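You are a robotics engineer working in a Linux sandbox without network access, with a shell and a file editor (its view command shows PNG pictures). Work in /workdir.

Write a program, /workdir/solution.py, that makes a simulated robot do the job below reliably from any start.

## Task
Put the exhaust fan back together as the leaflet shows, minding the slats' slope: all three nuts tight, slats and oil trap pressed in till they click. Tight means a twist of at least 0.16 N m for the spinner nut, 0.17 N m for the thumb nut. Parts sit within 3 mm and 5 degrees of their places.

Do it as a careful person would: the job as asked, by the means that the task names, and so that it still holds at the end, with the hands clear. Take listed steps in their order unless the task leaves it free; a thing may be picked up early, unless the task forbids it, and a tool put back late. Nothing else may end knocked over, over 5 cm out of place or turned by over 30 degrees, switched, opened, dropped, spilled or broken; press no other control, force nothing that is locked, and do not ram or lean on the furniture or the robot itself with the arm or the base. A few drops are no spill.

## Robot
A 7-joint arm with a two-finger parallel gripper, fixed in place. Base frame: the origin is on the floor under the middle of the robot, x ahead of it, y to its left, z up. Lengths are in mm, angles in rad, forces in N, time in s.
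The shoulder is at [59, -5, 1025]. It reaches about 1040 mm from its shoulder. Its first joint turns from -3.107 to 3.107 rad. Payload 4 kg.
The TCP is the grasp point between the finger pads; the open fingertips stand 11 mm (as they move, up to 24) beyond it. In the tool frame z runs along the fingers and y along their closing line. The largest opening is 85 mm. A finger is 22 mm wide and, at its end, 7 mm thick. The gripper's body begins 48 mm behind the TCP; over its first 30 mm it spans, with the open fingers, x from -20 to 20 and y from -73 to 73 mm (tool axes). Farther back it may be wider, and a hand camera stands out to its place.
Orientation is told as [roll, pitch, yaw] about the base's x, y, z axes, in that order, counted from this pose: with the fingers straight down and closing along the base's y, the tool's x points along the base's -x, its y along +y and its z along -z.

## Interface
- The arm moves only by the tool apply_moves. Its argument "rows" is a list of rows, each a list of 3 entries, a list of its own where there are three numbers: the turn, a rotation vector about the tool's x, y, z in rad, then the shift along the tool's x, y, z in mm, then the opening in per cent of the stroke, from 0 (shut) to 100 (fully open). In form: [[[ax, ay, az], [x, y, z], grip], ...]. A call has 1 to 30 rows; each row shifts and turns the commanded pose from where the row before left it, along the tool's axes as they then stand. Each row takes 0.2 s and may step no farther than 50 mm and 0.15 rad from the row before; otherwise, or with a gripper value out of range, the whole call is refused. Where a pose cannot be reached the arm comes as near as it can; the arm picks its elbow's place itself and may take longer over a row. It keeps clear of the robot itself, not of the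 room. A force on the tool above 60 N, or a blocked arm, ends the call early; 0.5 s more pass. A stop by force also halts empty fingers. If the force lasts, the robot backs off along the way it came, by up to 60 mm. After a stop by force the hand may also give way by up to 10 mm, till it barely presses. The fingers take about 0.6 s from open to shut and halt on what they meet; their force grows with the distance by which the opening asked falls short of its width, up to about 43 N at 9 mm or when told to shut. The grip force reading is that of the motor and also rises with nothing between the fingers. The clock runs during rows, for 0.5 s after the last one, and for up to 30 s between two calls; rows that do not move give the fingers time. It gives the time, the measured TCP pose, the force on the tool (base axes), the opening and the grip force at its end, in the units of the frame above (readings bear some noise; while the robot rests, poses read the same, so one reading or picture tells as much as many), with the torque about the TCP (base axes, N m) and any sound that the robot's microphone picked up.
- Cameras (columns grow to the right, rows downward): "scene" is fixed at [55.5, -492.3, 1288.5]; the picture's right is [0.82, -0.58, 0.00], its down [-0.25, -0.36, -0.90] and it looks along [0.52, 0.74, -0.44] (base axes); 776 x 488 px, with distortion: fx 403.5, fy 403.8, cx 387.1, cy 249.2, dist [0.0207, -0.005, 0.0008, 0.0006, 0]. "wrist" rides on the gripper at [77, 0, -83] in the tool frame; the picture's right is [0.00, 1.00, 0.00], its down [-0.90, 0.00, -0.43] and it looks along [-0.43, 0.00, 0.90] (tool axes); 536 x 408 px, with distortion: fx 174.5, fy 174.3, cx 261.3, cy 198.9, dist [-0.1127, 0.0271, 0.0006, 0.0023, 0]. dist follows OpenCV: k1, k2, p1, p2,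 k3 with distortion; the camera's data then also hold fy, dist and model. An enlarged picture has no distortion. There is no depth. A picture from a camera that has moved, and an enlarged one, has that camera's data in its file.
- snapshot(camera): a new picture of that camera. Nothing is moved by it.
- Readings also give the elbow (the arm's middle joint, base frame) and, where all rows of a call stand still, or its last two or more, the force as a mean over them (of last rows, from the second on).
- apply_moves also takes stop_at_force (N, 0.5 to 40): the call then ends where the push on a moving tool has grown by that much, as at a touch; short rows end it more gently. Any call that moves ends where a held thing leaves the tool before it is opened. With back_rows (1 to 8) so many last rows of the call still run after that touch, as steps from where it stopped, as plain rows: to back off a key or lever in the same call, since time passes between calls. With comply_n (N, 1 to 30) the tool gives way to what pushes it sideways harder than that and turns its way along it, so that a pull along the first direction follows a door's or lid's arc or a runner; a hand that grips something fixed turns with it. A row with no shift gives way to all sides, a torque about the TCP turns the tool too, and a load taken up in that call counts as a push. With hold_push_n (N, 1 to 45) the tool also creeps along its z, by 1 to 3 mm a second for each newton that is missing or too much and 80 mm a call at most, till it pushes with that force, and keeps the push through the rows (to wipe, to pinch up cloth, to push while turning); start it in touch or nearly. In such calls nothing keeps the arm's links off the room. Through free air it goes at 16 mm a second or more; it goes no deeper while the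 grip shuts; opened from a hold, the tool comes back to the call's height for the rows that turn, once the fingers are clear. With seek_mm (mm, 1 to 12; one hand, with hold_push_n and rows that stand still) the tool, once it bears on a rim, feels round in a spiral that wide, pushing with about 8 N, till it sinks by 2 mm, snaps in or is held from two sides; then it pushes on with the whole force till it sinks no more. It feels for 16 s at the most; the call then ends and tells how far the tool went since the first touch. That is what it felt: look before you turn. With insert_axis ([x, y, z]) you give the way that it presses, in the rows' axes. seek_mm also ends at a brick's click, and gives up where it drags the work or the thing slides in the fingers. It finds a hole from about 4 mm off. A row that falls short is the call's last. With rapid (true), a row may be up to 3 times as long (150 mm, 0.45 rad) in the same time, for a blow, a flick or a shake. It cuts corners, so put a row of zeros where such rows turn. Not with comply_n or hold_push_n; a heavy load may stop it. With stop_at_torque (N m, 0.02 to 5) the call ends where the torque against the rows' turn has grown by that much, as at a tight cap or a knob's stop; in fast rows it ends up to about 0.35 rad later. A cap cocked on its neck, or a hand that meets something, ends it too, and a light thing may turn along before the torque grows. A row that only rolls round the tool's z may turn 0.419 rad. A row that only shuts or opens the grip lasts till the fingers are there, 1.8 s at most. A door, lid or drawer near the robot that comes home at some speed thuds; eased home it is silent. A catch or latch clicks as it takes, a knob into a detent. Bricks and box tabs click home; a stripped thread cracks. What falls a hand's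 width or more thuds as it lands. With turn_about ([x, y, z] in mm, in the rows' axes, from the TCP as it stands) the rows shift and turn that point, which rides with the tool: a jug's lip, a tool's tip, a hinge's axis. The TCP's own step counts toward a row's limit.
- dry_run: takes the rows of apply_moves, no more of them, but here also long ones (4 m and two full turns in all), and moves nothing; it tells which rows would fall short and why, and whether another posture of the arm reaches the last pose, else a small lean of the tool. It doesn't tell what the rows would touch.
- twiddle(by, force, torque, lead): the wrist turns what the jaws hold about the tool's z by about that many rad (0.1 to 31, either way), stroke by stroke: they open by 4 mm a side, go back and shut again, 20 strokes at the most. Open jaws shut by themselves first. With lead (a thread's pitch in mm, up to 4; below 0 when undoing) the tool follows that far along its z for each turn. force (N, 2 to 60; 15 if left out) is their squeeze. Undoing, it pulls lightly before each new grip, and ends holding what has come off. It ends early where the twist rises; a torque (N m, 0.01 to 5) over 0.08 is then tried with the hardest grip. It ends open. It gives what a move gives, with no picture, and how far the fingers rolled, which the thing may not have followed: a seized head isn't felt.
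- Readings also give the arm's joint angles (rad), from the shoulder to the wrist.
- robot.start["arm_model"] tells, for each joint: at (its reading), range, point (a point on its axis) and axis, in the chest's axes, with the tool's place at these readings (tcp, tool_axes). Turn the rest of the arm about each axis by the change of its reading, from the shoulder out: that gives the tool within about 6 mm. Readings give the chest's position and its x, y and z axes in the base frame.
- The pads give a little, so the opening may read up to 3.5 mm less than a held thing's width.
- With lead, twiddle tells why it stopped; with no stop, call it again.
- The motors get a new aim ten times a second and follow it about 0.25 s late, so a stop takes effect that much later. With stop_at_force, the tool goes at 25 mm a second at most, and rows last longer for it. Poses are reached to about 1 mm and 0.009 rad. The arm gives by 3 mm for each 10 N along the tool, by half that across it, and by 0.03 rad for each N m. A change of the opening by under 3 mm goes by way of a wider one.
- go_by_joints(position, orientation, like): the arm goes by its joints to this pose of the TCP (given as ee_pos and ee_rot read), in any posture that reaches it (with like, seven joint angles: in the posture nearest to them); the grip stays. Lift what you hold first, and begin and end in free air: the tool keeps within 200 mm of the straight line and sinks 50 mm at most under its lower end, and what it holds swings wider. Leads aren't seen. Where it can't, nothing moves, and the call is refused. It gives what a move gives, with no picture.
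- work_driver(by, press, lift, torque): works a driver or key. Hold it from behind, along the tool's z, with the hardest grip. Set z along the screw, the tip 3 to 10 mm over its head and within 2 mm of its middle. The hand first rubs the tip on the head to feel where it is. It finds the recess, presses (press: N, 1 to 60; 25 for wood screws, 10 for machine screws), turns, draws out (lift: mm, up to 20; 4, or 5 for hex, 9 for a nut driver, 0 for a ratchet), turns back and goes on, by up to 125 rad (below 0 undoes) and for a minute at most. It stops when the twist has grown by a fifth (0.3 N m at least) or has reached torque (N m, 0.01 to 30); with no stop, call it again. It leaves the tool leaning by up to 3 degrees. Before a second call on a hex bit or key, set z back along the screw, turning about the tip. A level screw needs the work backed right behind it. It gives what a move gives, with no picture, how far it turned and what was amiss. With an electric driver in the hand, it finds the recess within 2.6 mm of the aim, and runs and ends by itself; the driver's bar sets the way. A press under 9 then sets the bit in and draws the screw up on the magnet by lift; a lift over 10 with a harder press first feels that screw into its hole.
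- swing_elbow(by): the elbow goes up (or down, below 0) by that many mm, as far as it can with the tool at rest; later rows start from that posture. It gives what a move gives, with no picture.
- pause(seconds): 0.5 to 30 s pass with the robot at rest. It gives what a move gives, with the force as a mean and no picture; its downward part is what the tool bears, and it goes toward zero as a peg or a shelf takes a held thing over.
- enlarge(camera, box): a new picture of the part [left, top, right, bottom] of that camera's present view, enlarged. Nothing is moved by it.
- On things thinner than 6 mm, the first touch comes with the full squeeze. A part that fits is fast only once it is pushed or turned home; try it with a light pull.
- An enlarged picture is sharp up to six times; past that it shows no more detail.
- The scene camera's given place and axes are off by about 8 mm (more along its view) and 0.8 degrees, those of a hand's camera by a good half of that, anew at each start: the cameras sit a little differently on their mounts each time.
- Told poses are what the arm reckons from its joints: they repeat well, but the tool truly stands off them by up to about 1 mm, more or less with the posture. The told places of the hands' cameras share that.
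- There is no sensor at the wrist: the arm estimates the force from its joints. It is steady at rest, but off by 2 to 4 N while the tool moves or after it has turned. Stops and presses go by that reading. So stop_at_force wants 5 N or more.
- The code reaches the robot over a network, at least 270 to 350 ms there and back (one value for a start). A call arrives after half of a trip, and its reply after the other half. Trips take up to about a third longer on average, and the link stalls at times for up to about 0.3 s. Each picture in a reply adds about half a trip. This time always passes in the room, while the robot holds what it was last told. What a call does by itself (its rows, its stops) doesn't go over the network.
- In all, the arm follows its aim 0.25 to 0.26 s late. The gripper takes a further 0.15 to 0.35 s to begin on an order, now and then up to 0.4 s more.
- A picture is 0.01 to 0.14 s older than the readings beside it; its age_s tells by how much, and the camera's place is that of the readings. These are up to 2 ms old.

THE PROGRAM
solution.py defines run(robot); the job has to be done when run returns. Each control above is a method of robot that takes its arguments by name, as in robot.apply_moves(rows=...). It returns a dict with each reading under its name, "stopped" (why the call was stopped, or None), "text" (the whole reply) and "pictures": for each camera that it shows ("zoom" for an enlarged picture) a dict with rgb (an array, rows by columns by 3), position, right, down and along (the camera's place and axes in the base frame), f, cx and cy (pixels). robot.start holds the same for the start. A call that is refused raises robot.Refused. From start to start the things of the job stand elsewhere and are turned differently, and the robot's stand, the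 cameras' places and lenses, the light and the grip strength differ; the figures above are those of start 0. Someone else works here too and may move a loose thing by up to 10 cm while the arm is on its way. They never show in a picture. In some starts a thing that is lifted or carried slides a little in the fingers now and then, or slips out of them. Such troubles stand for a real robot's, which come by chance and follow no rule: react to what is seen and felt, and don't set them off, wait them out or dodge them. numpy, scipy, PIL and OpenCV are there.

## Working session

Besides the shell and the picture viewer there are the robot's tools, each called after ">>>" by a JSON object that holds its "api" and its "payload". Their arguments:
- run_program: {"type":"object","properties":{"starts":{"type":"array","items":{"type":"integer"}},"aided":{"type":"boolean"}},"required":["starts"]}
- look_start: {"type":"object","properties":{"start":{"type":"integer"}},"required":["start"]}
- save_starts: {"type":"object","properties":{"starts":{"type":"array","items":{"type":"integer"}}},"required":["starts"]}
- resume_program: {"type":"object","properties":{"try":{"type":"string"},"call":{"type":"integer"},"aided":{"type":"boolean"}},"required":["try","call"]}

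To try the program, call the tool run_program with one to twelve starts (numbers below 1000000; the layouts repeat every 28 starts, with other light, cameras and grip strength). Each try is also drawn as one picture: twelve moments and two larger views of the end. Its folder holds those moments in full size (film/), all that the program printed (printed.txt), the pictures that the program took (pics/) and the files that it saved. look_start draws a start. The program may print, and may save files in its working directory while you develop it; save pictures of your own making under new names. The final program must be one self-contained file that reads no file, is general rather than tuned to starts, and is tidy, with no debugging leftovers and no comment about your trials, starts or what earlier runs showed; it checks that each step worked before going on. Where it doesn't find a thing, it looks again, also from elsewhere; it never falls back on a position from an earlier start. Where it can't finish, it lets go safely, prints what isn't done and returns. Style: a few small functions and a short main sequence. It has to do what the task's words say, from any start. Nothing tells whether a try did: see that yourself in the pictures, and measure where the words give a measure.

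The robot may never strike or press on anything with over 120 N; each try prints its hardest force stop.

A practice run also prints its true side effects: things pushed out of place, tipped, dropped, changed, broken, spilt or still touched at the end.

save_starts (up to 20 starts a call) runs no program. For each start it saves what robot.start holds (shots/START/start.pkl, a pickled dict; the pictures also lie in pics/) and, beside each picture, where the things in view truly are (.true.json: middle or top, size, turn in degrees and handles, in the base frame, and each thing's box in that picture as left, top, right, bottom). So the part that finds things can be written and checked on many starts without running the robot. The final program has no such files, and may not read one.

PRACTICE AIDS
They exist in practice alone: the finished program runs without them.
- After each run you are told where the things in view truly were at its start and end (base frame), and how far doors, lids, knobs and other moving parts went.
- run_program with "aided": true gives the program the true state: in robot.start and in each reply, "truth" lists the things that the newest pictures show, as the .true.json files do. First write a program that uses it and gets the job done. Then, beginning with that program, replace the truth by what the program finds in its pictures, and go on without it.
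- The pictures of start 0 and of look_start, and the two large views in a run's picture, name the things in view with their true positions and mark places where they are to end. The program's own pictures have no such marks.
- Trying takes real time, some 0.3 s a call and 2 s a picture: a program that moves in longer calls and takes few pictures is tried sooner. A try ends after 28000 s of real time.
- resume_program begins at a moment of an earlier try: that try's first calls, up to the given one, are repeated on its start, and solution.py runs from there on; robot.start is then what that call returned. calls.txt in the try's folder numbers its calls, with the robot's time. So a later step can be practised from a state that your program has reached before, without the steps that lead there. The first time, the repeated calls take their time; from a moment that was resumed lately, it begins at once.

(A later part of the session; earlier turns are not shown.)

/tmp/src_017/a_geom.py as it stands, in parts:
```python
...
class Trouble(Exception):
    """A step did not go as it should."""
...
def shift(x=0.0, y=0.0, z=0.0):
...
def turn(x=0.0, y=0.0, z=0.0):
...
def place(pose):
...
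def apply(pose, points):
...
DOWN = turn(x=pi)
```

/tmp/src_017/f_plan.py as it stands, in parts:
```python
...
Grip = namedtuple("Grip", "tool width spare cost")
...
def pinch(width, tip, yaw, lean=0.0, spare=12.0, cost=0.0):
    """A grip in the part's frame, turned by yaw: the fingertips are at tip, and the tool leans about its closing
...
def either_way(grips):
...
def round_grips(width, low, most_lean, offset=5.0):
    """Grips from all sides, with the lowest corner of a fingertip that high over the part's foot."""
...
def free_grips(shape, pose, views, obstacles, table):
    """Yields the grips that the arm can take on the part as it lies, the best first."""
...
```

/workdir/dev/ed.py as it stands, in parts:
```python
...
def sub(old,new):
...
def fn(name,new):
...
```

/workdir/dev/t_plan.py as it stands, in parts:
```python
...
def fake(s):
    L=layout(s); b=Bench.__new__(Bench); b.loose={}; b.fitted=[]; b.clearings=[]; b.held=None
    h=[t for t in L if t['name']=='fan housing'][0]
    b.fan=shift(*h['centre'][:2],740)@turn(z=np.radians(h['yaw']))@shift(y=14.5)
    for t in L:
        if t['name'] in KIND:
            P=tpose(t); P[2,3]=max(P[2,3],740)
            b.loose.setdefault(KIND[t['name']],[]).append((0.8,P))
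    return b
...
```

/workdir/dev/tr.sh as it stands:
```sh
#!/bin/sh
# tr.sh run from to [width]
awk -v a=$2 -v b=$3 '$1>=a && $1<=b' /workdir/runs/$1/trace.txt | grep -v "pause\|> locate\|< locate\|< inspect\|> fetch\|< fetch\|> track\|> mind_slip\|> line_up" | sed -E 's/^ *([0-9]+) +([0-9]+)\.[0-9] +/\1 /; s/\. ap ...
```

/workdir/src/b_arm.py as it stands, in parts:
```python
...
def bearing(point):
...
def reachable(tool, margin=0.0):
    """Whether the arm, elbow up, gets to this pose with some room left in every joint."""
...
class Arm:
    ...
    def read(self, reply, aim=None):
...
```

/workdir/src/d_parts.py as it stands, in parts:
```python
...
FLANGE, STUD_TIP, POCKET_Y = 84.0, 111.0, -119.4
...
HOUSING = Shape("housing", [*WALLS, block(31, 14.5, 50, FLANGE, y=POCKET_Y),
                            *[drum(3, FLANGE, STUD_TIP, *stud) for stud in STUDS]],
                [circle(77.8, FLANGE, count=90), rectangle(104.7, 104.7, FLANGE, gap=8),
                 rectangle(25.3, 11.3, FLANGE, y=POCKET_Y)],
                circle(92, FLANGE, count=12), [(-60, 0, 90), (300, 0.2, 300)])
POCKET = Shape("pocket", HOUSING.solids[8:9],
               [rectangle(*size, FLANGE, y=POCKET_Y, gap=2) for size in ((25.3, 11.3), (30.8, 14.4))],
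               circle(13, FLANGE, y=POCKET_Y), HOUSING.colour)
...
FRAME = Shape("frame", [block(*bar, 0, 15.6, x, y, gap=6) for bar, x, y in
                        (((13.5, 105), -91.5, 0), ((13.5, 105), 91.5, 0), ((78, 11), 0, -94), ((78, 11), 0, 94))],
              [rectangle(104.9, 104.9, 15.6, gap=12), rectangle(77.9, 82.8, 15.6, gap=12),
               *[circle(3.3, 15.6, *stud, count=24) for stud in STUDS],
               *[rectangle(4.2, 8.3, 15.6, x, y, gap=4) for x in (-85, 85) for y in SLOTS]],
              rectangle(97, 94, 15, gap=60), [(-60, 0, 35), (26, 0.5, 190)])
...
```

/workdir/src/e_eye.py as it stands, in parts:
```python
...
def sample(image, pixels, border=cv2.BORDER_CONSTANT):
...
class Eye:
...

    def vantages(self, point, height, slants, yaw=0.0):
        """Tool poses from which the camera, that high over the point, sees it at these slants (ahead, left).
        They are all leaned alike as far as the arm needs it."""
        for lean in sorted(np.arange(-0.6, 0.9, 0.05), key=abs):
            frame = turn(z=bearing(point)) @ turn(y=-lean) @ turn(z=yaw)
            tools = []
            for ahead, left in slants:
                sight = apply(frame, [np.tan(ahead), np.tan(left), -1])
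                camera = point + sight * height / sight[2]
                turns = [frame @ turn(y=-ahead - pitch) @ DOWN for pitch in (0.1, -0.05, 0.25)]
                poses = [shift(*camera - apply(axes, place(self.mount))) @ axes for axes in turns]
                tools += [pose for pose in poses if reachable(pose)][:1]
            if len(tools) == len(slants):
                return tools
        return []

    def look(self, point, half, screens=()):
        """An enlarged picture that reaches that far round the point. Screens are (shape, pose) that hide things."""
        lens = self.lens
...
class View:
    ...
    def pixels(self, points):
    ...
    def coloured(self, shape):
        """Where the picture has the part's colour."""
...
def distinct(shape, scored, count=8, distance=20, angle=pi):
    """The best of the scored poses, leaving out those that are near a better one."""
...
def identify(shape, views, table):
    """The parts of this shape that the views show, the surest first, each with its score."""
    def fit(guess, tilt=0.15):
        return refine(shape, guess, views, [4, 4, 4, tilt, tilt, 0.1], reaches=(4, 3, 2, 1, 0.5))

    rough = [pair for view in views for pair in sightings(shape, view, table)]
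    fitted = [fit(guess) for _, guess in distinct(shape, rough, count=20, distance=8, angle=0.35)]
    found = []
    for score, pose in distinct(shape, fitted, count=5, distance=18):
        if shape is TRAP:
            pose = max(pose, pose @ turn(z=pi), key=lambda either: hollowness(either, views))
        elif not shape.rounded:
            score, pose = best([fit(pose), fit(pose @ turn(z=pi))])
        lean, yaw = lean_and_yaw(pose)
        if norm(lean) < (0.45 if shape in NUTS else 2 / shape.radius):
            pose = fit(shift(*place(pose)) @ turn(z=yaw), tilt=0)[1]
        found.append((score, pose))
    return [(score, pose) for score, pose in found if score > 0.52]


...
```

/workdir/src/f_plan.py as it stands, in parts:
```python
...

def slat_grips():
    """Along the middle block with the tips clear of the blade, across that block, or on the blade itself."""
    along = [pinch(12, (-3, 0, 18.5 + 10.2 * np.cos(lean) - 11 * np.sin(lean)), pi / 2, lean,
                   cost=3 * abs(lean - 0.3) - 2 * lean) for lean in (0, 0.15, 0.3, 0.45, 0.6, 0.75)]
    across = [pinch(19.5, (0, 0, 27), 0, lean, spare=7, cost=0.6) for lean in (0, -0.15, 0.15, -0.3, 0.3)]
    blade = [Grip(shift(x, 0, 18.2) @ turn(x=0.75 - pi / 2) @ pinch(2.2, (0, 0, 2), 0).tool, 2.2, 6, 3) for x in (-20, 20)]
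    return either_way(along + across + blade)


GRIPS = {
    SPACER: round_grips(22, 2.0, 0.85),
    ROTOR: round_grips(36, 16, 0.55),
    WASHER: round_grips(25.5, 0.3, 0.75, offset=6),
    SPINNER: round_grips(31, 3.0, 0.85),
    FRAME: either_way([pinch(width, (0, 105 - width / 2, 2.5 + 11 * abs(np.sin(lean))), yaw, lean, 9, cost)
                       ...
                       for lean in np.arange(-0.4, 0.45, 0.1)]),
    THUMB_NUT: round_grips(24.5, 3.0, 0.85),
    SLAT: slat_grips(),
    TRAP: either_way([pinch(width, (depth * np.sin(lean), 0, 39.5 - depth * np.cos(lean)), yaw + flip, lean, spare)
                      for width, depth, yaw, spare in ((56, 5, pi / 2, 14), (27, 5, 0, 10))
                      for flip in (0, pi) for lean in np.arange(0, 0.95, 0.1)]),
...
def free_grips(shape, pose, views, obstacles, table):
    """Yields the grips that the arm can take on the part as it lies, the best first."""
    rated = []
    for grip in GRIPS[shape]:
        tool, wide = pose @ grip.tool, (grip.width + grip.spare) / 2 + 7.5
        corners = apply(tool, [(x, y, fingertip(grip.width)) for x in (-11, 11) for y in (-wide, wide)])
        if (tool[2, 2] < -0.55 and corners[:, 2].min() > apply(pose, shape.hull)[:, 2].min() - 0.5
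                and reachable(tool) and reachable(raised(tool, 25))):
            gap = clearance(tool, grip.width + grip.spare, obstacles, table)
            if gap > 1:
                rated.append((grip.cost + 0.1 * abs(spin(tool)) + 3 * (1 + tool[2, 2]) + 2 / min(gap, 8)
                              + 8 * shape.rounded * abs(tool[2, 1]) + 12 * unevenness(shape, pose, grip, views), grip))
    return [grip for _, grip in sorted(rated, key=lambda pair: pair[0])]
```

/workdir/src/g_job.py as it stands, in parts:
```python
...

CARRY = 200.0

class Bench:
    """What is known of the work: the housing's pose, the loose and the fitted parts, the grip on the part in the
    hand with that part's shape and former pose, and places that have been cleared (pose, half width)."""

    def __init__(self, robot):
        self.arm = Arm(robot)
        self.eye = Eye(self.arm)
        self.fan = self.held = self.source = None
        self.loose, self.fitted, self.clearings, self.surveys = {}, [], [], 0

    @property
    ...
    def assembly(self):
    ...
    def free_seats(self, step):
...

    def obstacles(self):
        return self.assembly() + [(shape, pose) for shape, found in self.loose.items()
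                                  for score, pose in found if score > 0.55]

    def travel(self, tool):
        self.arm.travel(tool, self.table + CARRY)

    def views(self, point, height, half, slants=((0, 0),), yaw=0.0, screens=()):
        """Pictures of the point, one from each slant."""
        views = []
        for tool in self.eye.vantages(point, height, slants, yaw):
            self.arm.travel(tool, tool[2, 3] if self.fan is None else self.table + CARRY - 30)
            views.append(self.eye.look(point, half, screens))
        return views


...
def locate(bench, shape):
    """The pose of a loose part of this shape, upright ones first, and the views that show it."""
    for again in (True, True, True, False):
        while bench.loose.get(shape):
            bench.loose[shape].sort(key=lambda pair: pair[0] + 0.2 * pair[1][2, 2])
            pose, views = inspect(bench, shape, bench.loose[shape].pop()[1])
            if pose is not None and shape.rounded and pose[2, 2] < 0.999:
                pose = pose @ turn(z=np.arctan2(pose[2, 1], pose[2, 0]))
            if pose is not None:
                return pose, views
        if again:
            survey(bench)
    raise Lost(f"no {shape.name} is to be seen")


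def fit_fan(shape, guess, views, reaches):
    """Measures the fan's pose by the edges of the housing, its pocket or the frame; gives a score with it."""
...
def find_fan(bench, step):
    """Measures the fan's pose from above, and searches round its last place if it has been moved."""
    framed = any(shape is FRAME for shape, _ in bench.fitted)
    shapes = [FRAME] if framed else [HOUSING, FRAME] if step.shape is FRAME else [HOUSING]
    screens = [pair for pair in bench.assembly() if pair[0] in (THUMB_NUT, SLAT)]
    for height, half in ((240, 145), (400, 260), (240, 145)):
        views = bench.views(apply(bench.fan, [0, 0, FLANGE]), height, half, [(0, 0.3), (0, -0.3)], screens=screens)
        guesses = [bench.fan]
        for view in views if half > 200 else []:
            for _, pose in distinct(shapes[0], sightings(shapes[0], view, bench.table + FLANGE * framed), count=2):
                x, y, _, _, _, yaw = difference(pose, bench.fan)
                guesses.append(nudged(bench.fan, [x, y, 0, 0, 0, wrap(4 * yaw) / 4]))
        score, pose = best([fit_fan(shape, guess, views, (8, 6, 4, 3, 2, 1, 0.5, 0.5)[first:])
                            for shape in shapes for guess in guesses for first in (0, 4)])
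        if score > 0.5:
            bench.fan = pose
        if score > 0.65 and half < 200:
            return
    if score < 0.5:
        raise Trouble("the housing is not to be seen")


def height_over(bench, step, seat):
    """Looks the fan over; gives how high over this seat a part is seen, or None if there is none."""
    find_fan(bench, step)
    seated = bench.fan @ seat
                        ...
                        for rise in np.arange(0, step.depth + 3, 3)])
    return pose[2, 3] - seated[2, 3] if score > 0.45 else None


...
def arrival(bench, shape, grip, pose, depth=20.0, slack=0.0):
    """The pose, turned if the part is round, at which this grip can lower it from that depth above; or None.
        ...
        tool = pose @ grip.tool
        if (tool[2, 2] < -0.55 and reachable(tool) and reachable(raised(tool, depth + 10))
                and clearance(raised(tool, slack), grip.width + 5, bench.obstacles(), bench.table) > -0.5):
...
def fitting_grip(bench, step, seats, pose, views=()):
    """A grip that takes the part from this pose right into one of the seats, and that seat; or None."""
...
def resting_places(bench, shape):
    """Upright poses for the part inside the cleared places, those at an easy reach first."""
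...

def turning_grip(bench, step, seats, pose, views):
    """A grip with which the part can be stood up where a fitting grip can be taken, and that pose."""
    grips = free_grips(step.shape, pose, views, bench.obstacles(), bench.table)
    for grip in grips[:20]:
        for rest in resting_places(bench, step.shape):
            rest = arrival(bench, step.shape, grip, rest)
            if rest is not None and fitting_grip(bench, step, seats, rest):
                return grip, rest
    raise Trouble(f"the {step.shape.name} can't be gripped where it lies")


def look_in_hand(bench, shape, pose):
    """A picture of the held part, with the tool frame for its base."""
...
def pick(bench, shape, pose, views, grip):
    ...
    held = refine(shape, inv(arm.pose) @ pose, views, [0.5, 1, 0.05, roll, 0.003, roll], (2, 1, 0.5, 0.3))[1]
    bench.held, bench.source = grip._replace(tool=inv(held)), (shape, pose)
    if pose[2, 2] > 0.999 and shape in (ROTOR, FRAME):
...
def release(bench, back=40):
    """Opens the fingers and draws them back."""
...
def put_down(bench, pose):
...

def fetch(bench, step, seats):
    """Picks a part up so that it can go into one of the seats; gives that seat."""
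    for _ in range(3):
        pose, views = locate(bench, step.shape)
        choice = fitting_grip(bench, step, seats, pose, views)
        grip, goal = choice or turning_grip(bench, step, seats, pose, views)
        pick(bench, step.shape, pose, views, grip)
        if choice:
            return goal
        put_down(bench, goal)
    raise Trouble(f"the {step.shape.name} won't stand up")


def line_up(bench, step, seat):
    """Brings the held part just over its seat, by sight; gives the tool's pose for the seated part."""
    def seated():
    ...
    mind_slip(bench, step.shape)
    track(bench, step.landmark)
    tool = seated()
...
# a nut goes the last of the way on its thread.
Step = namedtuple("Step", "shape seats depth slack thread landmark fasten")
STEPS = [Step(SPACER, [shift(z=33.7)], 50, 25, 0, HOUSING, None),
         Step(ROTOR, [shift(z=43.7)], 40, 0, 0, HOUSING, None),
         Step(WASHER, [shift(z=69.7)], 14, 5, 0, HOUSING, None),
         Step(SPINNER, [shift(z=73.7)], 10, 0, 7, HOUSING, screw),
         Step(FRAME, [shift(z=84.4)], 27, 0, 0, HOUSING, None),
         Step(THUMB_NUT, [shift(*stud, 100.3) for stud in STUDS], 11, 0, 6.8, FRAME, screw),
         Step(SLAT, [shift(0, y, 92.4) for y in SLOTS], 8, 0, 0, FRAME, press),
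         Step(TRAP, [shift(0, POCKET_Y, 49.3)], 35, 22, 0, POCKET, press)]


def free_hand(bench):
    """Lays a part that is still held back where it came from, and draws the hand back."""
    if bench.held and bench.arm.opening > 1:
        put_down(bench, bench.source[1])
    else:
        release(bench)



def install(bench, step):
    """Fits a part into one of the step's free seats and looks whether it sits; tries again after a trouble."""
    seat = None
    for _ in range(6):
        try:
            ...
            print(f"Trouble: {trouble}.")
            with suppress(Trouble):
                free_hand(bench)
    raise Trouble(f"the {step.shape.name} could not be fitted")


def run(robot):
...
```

```bash
cd /workdir && cat > /tmp/e.py <<'E'
exec(open('/workdir/dev/ed.py').read())
fn('vantages','''
    def vantages(self, point, height, slants, yaw=0.0):
        """Tool poses from which the camera, that high over the point, sees it at these slants (ahead, left).
        They are all leaned alike, and drawn together, as far as the arm needs it."""
        options = [(lean, share) for lean in np.arange(-0.6, 0.9, 0.05) for share in (1, 0.75, 0.5)]
        for lean, share in sorted(options, key=lambda option: abs(option[0]) - 1.2 * option[1]):
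            frame = turn(z=bearing(point)) @ turn(y=-lean) @ turn(z=yaw)
            tools = []
            for ahead, left in share * np.array(slants):
                sight = apply(frame, [np.tan(ahead), np.tan(left), -1])
                camera = point + sight * height / sight[2]
                turns = [frame @ turn(y=-ahead - pitch) @ DOWN for pitch in (0.1, -0.05, 0.25)]
                poses = [shift(*camera - apply(axes, place(self.mount))) @ axes for axes in turns]
                tools += [pose for pose in poses if reachable(pose)][:1]
            if len(tools) == len(slants):
                return tools
        return []
''')
fn('obstacles','''
    def obstacles(self):
        return self.assembly() + [(step.shape, pose) for step in STEPS for score, pose in
                                  distinct(step.shape, self.loose[step.shape], len(self.free_seats(step)))
                                  if score >= DOUBTFUL]
''')
sub('''        self.loose, self.fitted, self.clearings, self.surveys = {}, [], [], 0''','''        self.loose = {step.shape: [] for step in STEPS}
        self.fitted, self.clearings, self.surveys = [], [], 0''')
sub('while bench.loose.get(shape):','while bench.loose[shape]:')
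sub('CARRY = 200.0','CARRY, DOUBTFUL = 200.0, 0.55')
sub('''    return [(score, pose) for score, pose in found if score > 0.52]''','''    return [(score, pose) for score, pose in found if score > (0.5 if pose[2, 2] > 0.9 else 0.6)]''')
fn('slat_grips','''
def slat_grips():
    """Along the middle block with the tips clear of the blade, across that block, or on the blade itself."""
    grips = [pinch(19.5, (0, 0, 27), 0, lean, spare=7, cost=0.6) for lean in (0, -0.15, 0.15, -0.3, 0.3)]
    for lean in np.arange(-0.6, 0.8, 0.15):
        y = -3 + 18 * min(lean, 0)
        z = 21.3 + 0.93 * y + 10.2 * np.cos(lean) - 11 * np.sin(lean)
        grips.append(pinch(12, (y, 0, z), pi / 2, lean)._replace(cost=3 * abs(lean - 0.3)))
    for x in (-20, 20):
        grips.append(Grip(shift(x, 0, 18.2) @ turn(x=0.75 - pi / 2) @ pinch(2.2, (0, 0, 2), 0).tool, 2.2, 6, 3))
    return either_way(grips)
''')
sub('SPACER: round_grips(22, 2.0, 0.85)','SPACER: round_grips(22, 2.0, 1.05)')
sub('SPINNER: round_grips(31, 3.0, 0.85)','SPINNER: round_grips(31, 3.0, 1.05)')
sub('THUMB_NUT: round_grips(24.5, 3.0, 0.85)','THUMB_NUT: round_grips(24.5, 3.0, 1.05)')
sub('if (tool[2, 2] < -0.55 and corners','if (tool[2, 2] < -0.5 and corners')
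sub('if (tool[2, 2] < -0.55 and reachable(tool) and','if (tool[2, 2] < -0.5 and reachable(tool) and')
fn('turning_grip','''
def turning_grip(bench, step, seats, pose, views):
    """A grip with which the part can be stood up where a fitting grip can be taken, and that pose."""
    shape = step.shape
    rests = [pose @ turn(z=yaw) for yaw in (pi / 2, -pi / 2)] if shape is FRAME else resting_places(bench, shape)
    for grip in free_grips(shape, pose, views, bench.obstacles(), bench.table)[:20]:
        for rest in rests:
            rest = arrival(bench, shape, grip, rest)
            if rest is not None and fitting_grip(bench, step, seats, rest):
                return grip, rest
    raise Trouble(f"the {shape.name} can't be gripped where it lies")
''')
sub('''    bench.held, bench.source = grip._replace(tool=inv(held)), (shape, pose)''','''    bench.held = grip._replace(tool=inv(held))''')
fn('fetch','''
def fetch(bench, step, seats):
    """Picks a part up so that it can go into one of the seats; gives that seat."""
    for _ in range(3):
        pose, views = locate(bench, step.shape)
        bench.source = pose
        choice = fitting_grip(bench, step, seats, pose, views)
        grip, goal = choice or turning_grip(bench, step, seats, pose, views)
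        pick(bench, step.shape, pose, views, grip)
        if choice:
            return goal
        put_down(bench, goal)
        bench.loose[step.shape].append((1.0, goal))
    raise Trouble(f"the {step.shape.name} won't stand up")
''')
fn('free_hand','''
def free_hand(bench):
    """Lays a part that is still held back where it came from, and draws the hand back."""
    if bench.held and bench.arm.opening > 1:
        put_down(bench, bench.source)
    else:
        release(bench)
''')
sub('''            with suppress(Trouble):
                free_hand(bench)
    raise''','''            with suppress(Trouble):
                free_hand(bench)
            if bench.source is not None:
                bench.loose[step.shape].append((DOUBTFUL, bench.source))
    raise''')
sub('''    seat = None
    for _ in range(6):''','''    seat = bench.source = None
    for _ in range(6):''')
sub('''the grip on the part in the
    hand with that part's shape and former pose, and''','''the grip on the part in the
    hand and that part's former pose, and''')
fn('track','''
def track(bench, step):
    """Corrects the fan's pose by a look at the step's landmarks, past the part in the hand."""
    scores = []
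    for shape in step.landmarks:
        screens = [pair for pair in bench.assembly()[1:] if pair[0] is not shape]
        screens.append((step.shape, bench.arm.pose @ inv(bench.held.tool)))
        y, half, reach = (POCKET_Y, 45, 2) if shape is POCKET else (0, 130, 3)
        view = bench.eye.look(apply(bench.fan, [0, y, FLANGE]), half, screens)
        score, pose = fit_fan(shape, bench.fan, [view], (reach, 2, 1, 0.5, 0.5))
        scores.append(score)
        if score > 0.4:
            bench.fan = pose
    if max(scores) <= 0.4:
        raise Trouble("the housing is not where it was")
''')
sub('track(bench, step.landmark)','track(bench, step)')
sub('thread landmark fasten','thread landmarks fasten')
s=open('/workdir/src/g_job.py').read()
s=re.sub(r'(\d), (HOUSING|FRAME), (None|screw|press)\)',r'\1, [\2], \3)',s).replace('0, POCKET, press)','0, [FRAME, POCKET], press)'); open('/workdir/src/g_job.py','w').write(s)
sub('if score > 0.65 and half < 200','if score > 0.58 and half < 200')
sub('''    return pose[2, 3] - seated[2, 3] if score > 0.45 else None''','''    tint = np.mean([sample(view.coloured(step.shape), view.pixels(apply(pose, step.shape.core))[None]) for view in views])
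    return pose[2, 3] - seated[2, 3] if score > 0.45 and tint > 0.4 else None''')
sub('''39.5 - depth * np.cos(lean)), yaw + flip, lean, spare)
                      for width, depth, yaw, spare in ((56, 5, pi / 2, 14), (27, 5, 0, 10))''','''39.5 - 5 * np.cos(lean)), yaw + flip, lean, spare, cost)
                      for width, yaw, spare, cost in ((56, pi / 2, 14, 1), (27, 0, 10, 0))''')
sub('(depth * np.sin(lean), 0,','(5 * np.sin(lean), 0,')
E
python3 /tmp/e.py; sed -i 's/b.loose={}; /b.loose={s.shape:[] for s in STEPS}; /' dev/t_plan.py; (python3 dev/t_plan.py $(seq 0 13) > /tmp/p1 & python3 dev/t_plan.py $(seq 14 27) > /tmp/p2; wait); cat /tmp/p1 /tmp/p2 | grep "FAIL\|TURN\|Error"; python3 dev/t_id.py slat trap 2>&1 | tail -30 | cut -c1-200; sh dev/tr.sh 018_start15 43 48 150; n=$(grep "> install.*slat" runs/018_start9/trace.txt | awk 'NR==2{print $1}'); sh dev/tr.sh 018_start9 $((n+5)) $((n+22)) 130 | grep -v "~ slat"
```

```text
3 spac 0.1 | roto 0.0 | wash 0.0 | spin 0.4 | fram 0.0/27 | thum 0.1 | thum 0.0 | slat 0.0/20 | slat 0.3/12 | slat 0.3/12 | slat 0.3/12 | slat TURN n3 0s | oil  0.1/27
5 spac 0.1 | roto 0.0 | wash 0.0 | spin 0.2 | fram TURN n18 0s | thum 0.4 | thum 0.0 | slat 0.0/20 | slat 0.0/20 | slat 0.0/20 | slat 0.0/20 | slat 0.3/12 | oil  0.3/56
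14 spac 0.0 | roto 0.2 | wash 0.0 | spin 0.5 | fram 0.1/27 | thum TURN n114 4s | thum 0.3 | slat 0.3/12 | slat 0.3/12 | slat 0.3/12 | slat 0.3/12 | slat 0.3/12 | oil  TURN n5 0s
16 spac 0.0 | roto 0.0 | wash 0.0 | spin 0.2 | fram 0.0/27 | thum 0.3 | thum 0.1 | slat 0.0/20 | slat 0.0/20 | slat TURN n2 0s | slat 0.3/12 | slat 0.2/12 | oil  0.0/27
20 spac 0.0 | roto 0.1 | wash 0.0 | spin 0.4 | fram 0.1/27 | thum 0.2 | thum TURN n122 5s | slat 0.3/12 | slat 0.3/12 | slat 0.3/12 | slat 0.3/12 | slat 0.3/12 | oil  0.5/56
21 spac 0.2 | roto 0.0 | wash 0.0 | spin 0.2 | fram 0.0/22 | thum 0.0 | thum 0.0 | slat 0.0/20 | slat 0.0/20 | slat 0.0/20 | slat 0.0/20 | slat 0.0/20 | oil  TURN n5 0s
louvre slat   45 min [ 0.74  0.74  0.24 -1.9   0.22 -0.58  0.9   0.  ] med [ 0.79  0.79  1.2  -0.89  1.94 -0.02  1.53  0.  ] max [ 0.84  0.84  2.47  0.54  3.09  0.64  2.69 88.  ]
oil trap      9 min [ 0.73  0.73  0.42 -2.   -0.67 -0.42  0.97  0.  ] med [ 0.76  0.76  1.15 -1.58  0.    0.23  1.13  0.  ] max [ 0.85  0.85  2.71 -0.94  0.    0.66  1.43 86.  ]
43 . 3 [468.2 270.0 765.3] F [-0.43 -0.11 -1.59] Tz -0.24 op 21.6 
44 ~ spacer [v44] 0.73 [-0.13 -0.43 -0. ] [-0. 0.06 0. ]
45 . 6 [468.6 269.7 795.3] F [-0.95 0.28 -1.12] Tz -0.33 op 0.0 
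45 > insert spacer <0.00 0.00 33.70 y0.0 l0.0>
46 . 19 [468.9 270.0 795.8] F [-0.9 -1.1 -1.5] Tz -0.19 op 0.0 [stop 1: the held thing left the tool
46 !! line_up the arm was held up: stop 1: the held thing left the tool
46 > free_hand 
46 > release 
47 . 3 [468.5 269.7 795.2] F [-0.53 -1.41 -1.0] Tz -0.17 op 12.0 
48 . 6 [467.8 269.6 835.1] F [-1.72 -0.79 -3.31] Tz -0.4 op 12.0 
48 > height_over spacer <0.00 0.00 33.70 y0.0 l0.0>
48 > find_fan spacer
513 . 11 [551.1 -59.8 834.9] F [0.26 -1.11 -0.29] Tz -0.23 op 24.0 
515 . 9 {_force: 20} [555.6 -60.9 806.7] F [-1.56 -0.15 -1.96] Tz 0.11 op 24.0 
516 . 8 {_force: 15} [556.6 -61.0 794.6] F [-0.27 1.75 1.48] Tz -0.16 op 24.0 
517 . 3 [556.6 -61.0 794.8] F [-0.05 1.03 1.65] Tz -0.17 op 12.1 
519 . 6 [557.0 -61.8 824.8] F [0.68 1.35 1.45] Tz -0.18 op 12.1 
519 > insert slat <0.00 32.00 92.40 y0.0 l0.0>
520 . 18 [645.3 203.6 905.5] F [-0.74 1.13 -0.01] Tz -0.13 op 12.1 
522 ~ frame [v522] 0.88 [0.12 0.17 0.06] [-0. -0. -0.02]
523 . 5 [646.1 203.5 894.2] F [1.1 2.92 1.58] Tz -0.1 op 12.1 
524 . 3 [647.1 203.1 894.2] F [0.07 1.53 2.22] Tz -0.06 op 12.1 
525 . 3 [646.3 204.0 894.4] F [0.19 0.55 1.44] Tz 0.02 op 12.1 
525 < line_up <646.49 203.51 883.45 y-3.0 l8.9> 
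525 truth [([606.0 206.0 795.0] -93.0 0) ([453.0 -60.0 762.0] -90.0 0) ([403.0 -151.0 758.0] -88.0 0) ([527.0 -60.0 762.0] -90.0 0
526 . 11 {_force: 10} [646.3 203.2 883.9] F [0.14 1.39 1.29] Tz 0.0 op 12.1 [heard: snap]
527 . 5 {_force: 15} [646.3 203.2 883.9] F [-1.12 0.54 6.22] Tz 0.0 op 12.1 
527 > release 
528 . 3 [646.2 203.3 883.9] F [0.16 0.24 0.22] Tz -0.05 op 24.0 
529 . 7 [640.0 203.5 922.7] F [-0.73 -0.3 -0.05] Tz -0.04 op 24.0 
529 > height_over slat <0.00 32.00 92.40 y0.0 l0.0>
529 > find_fan slat
530 . 7 [582.5 109.7 971.4] F [-1.0 -0.48 -0.86] Tz 0.01 op 24.0 
```

```bash
cd /workdir && python3 dev/mk.py troubles=6 sim=2300 && python3 -m pyflakes solution.py 2>/dev/null | head
```

```text
(no output)
```

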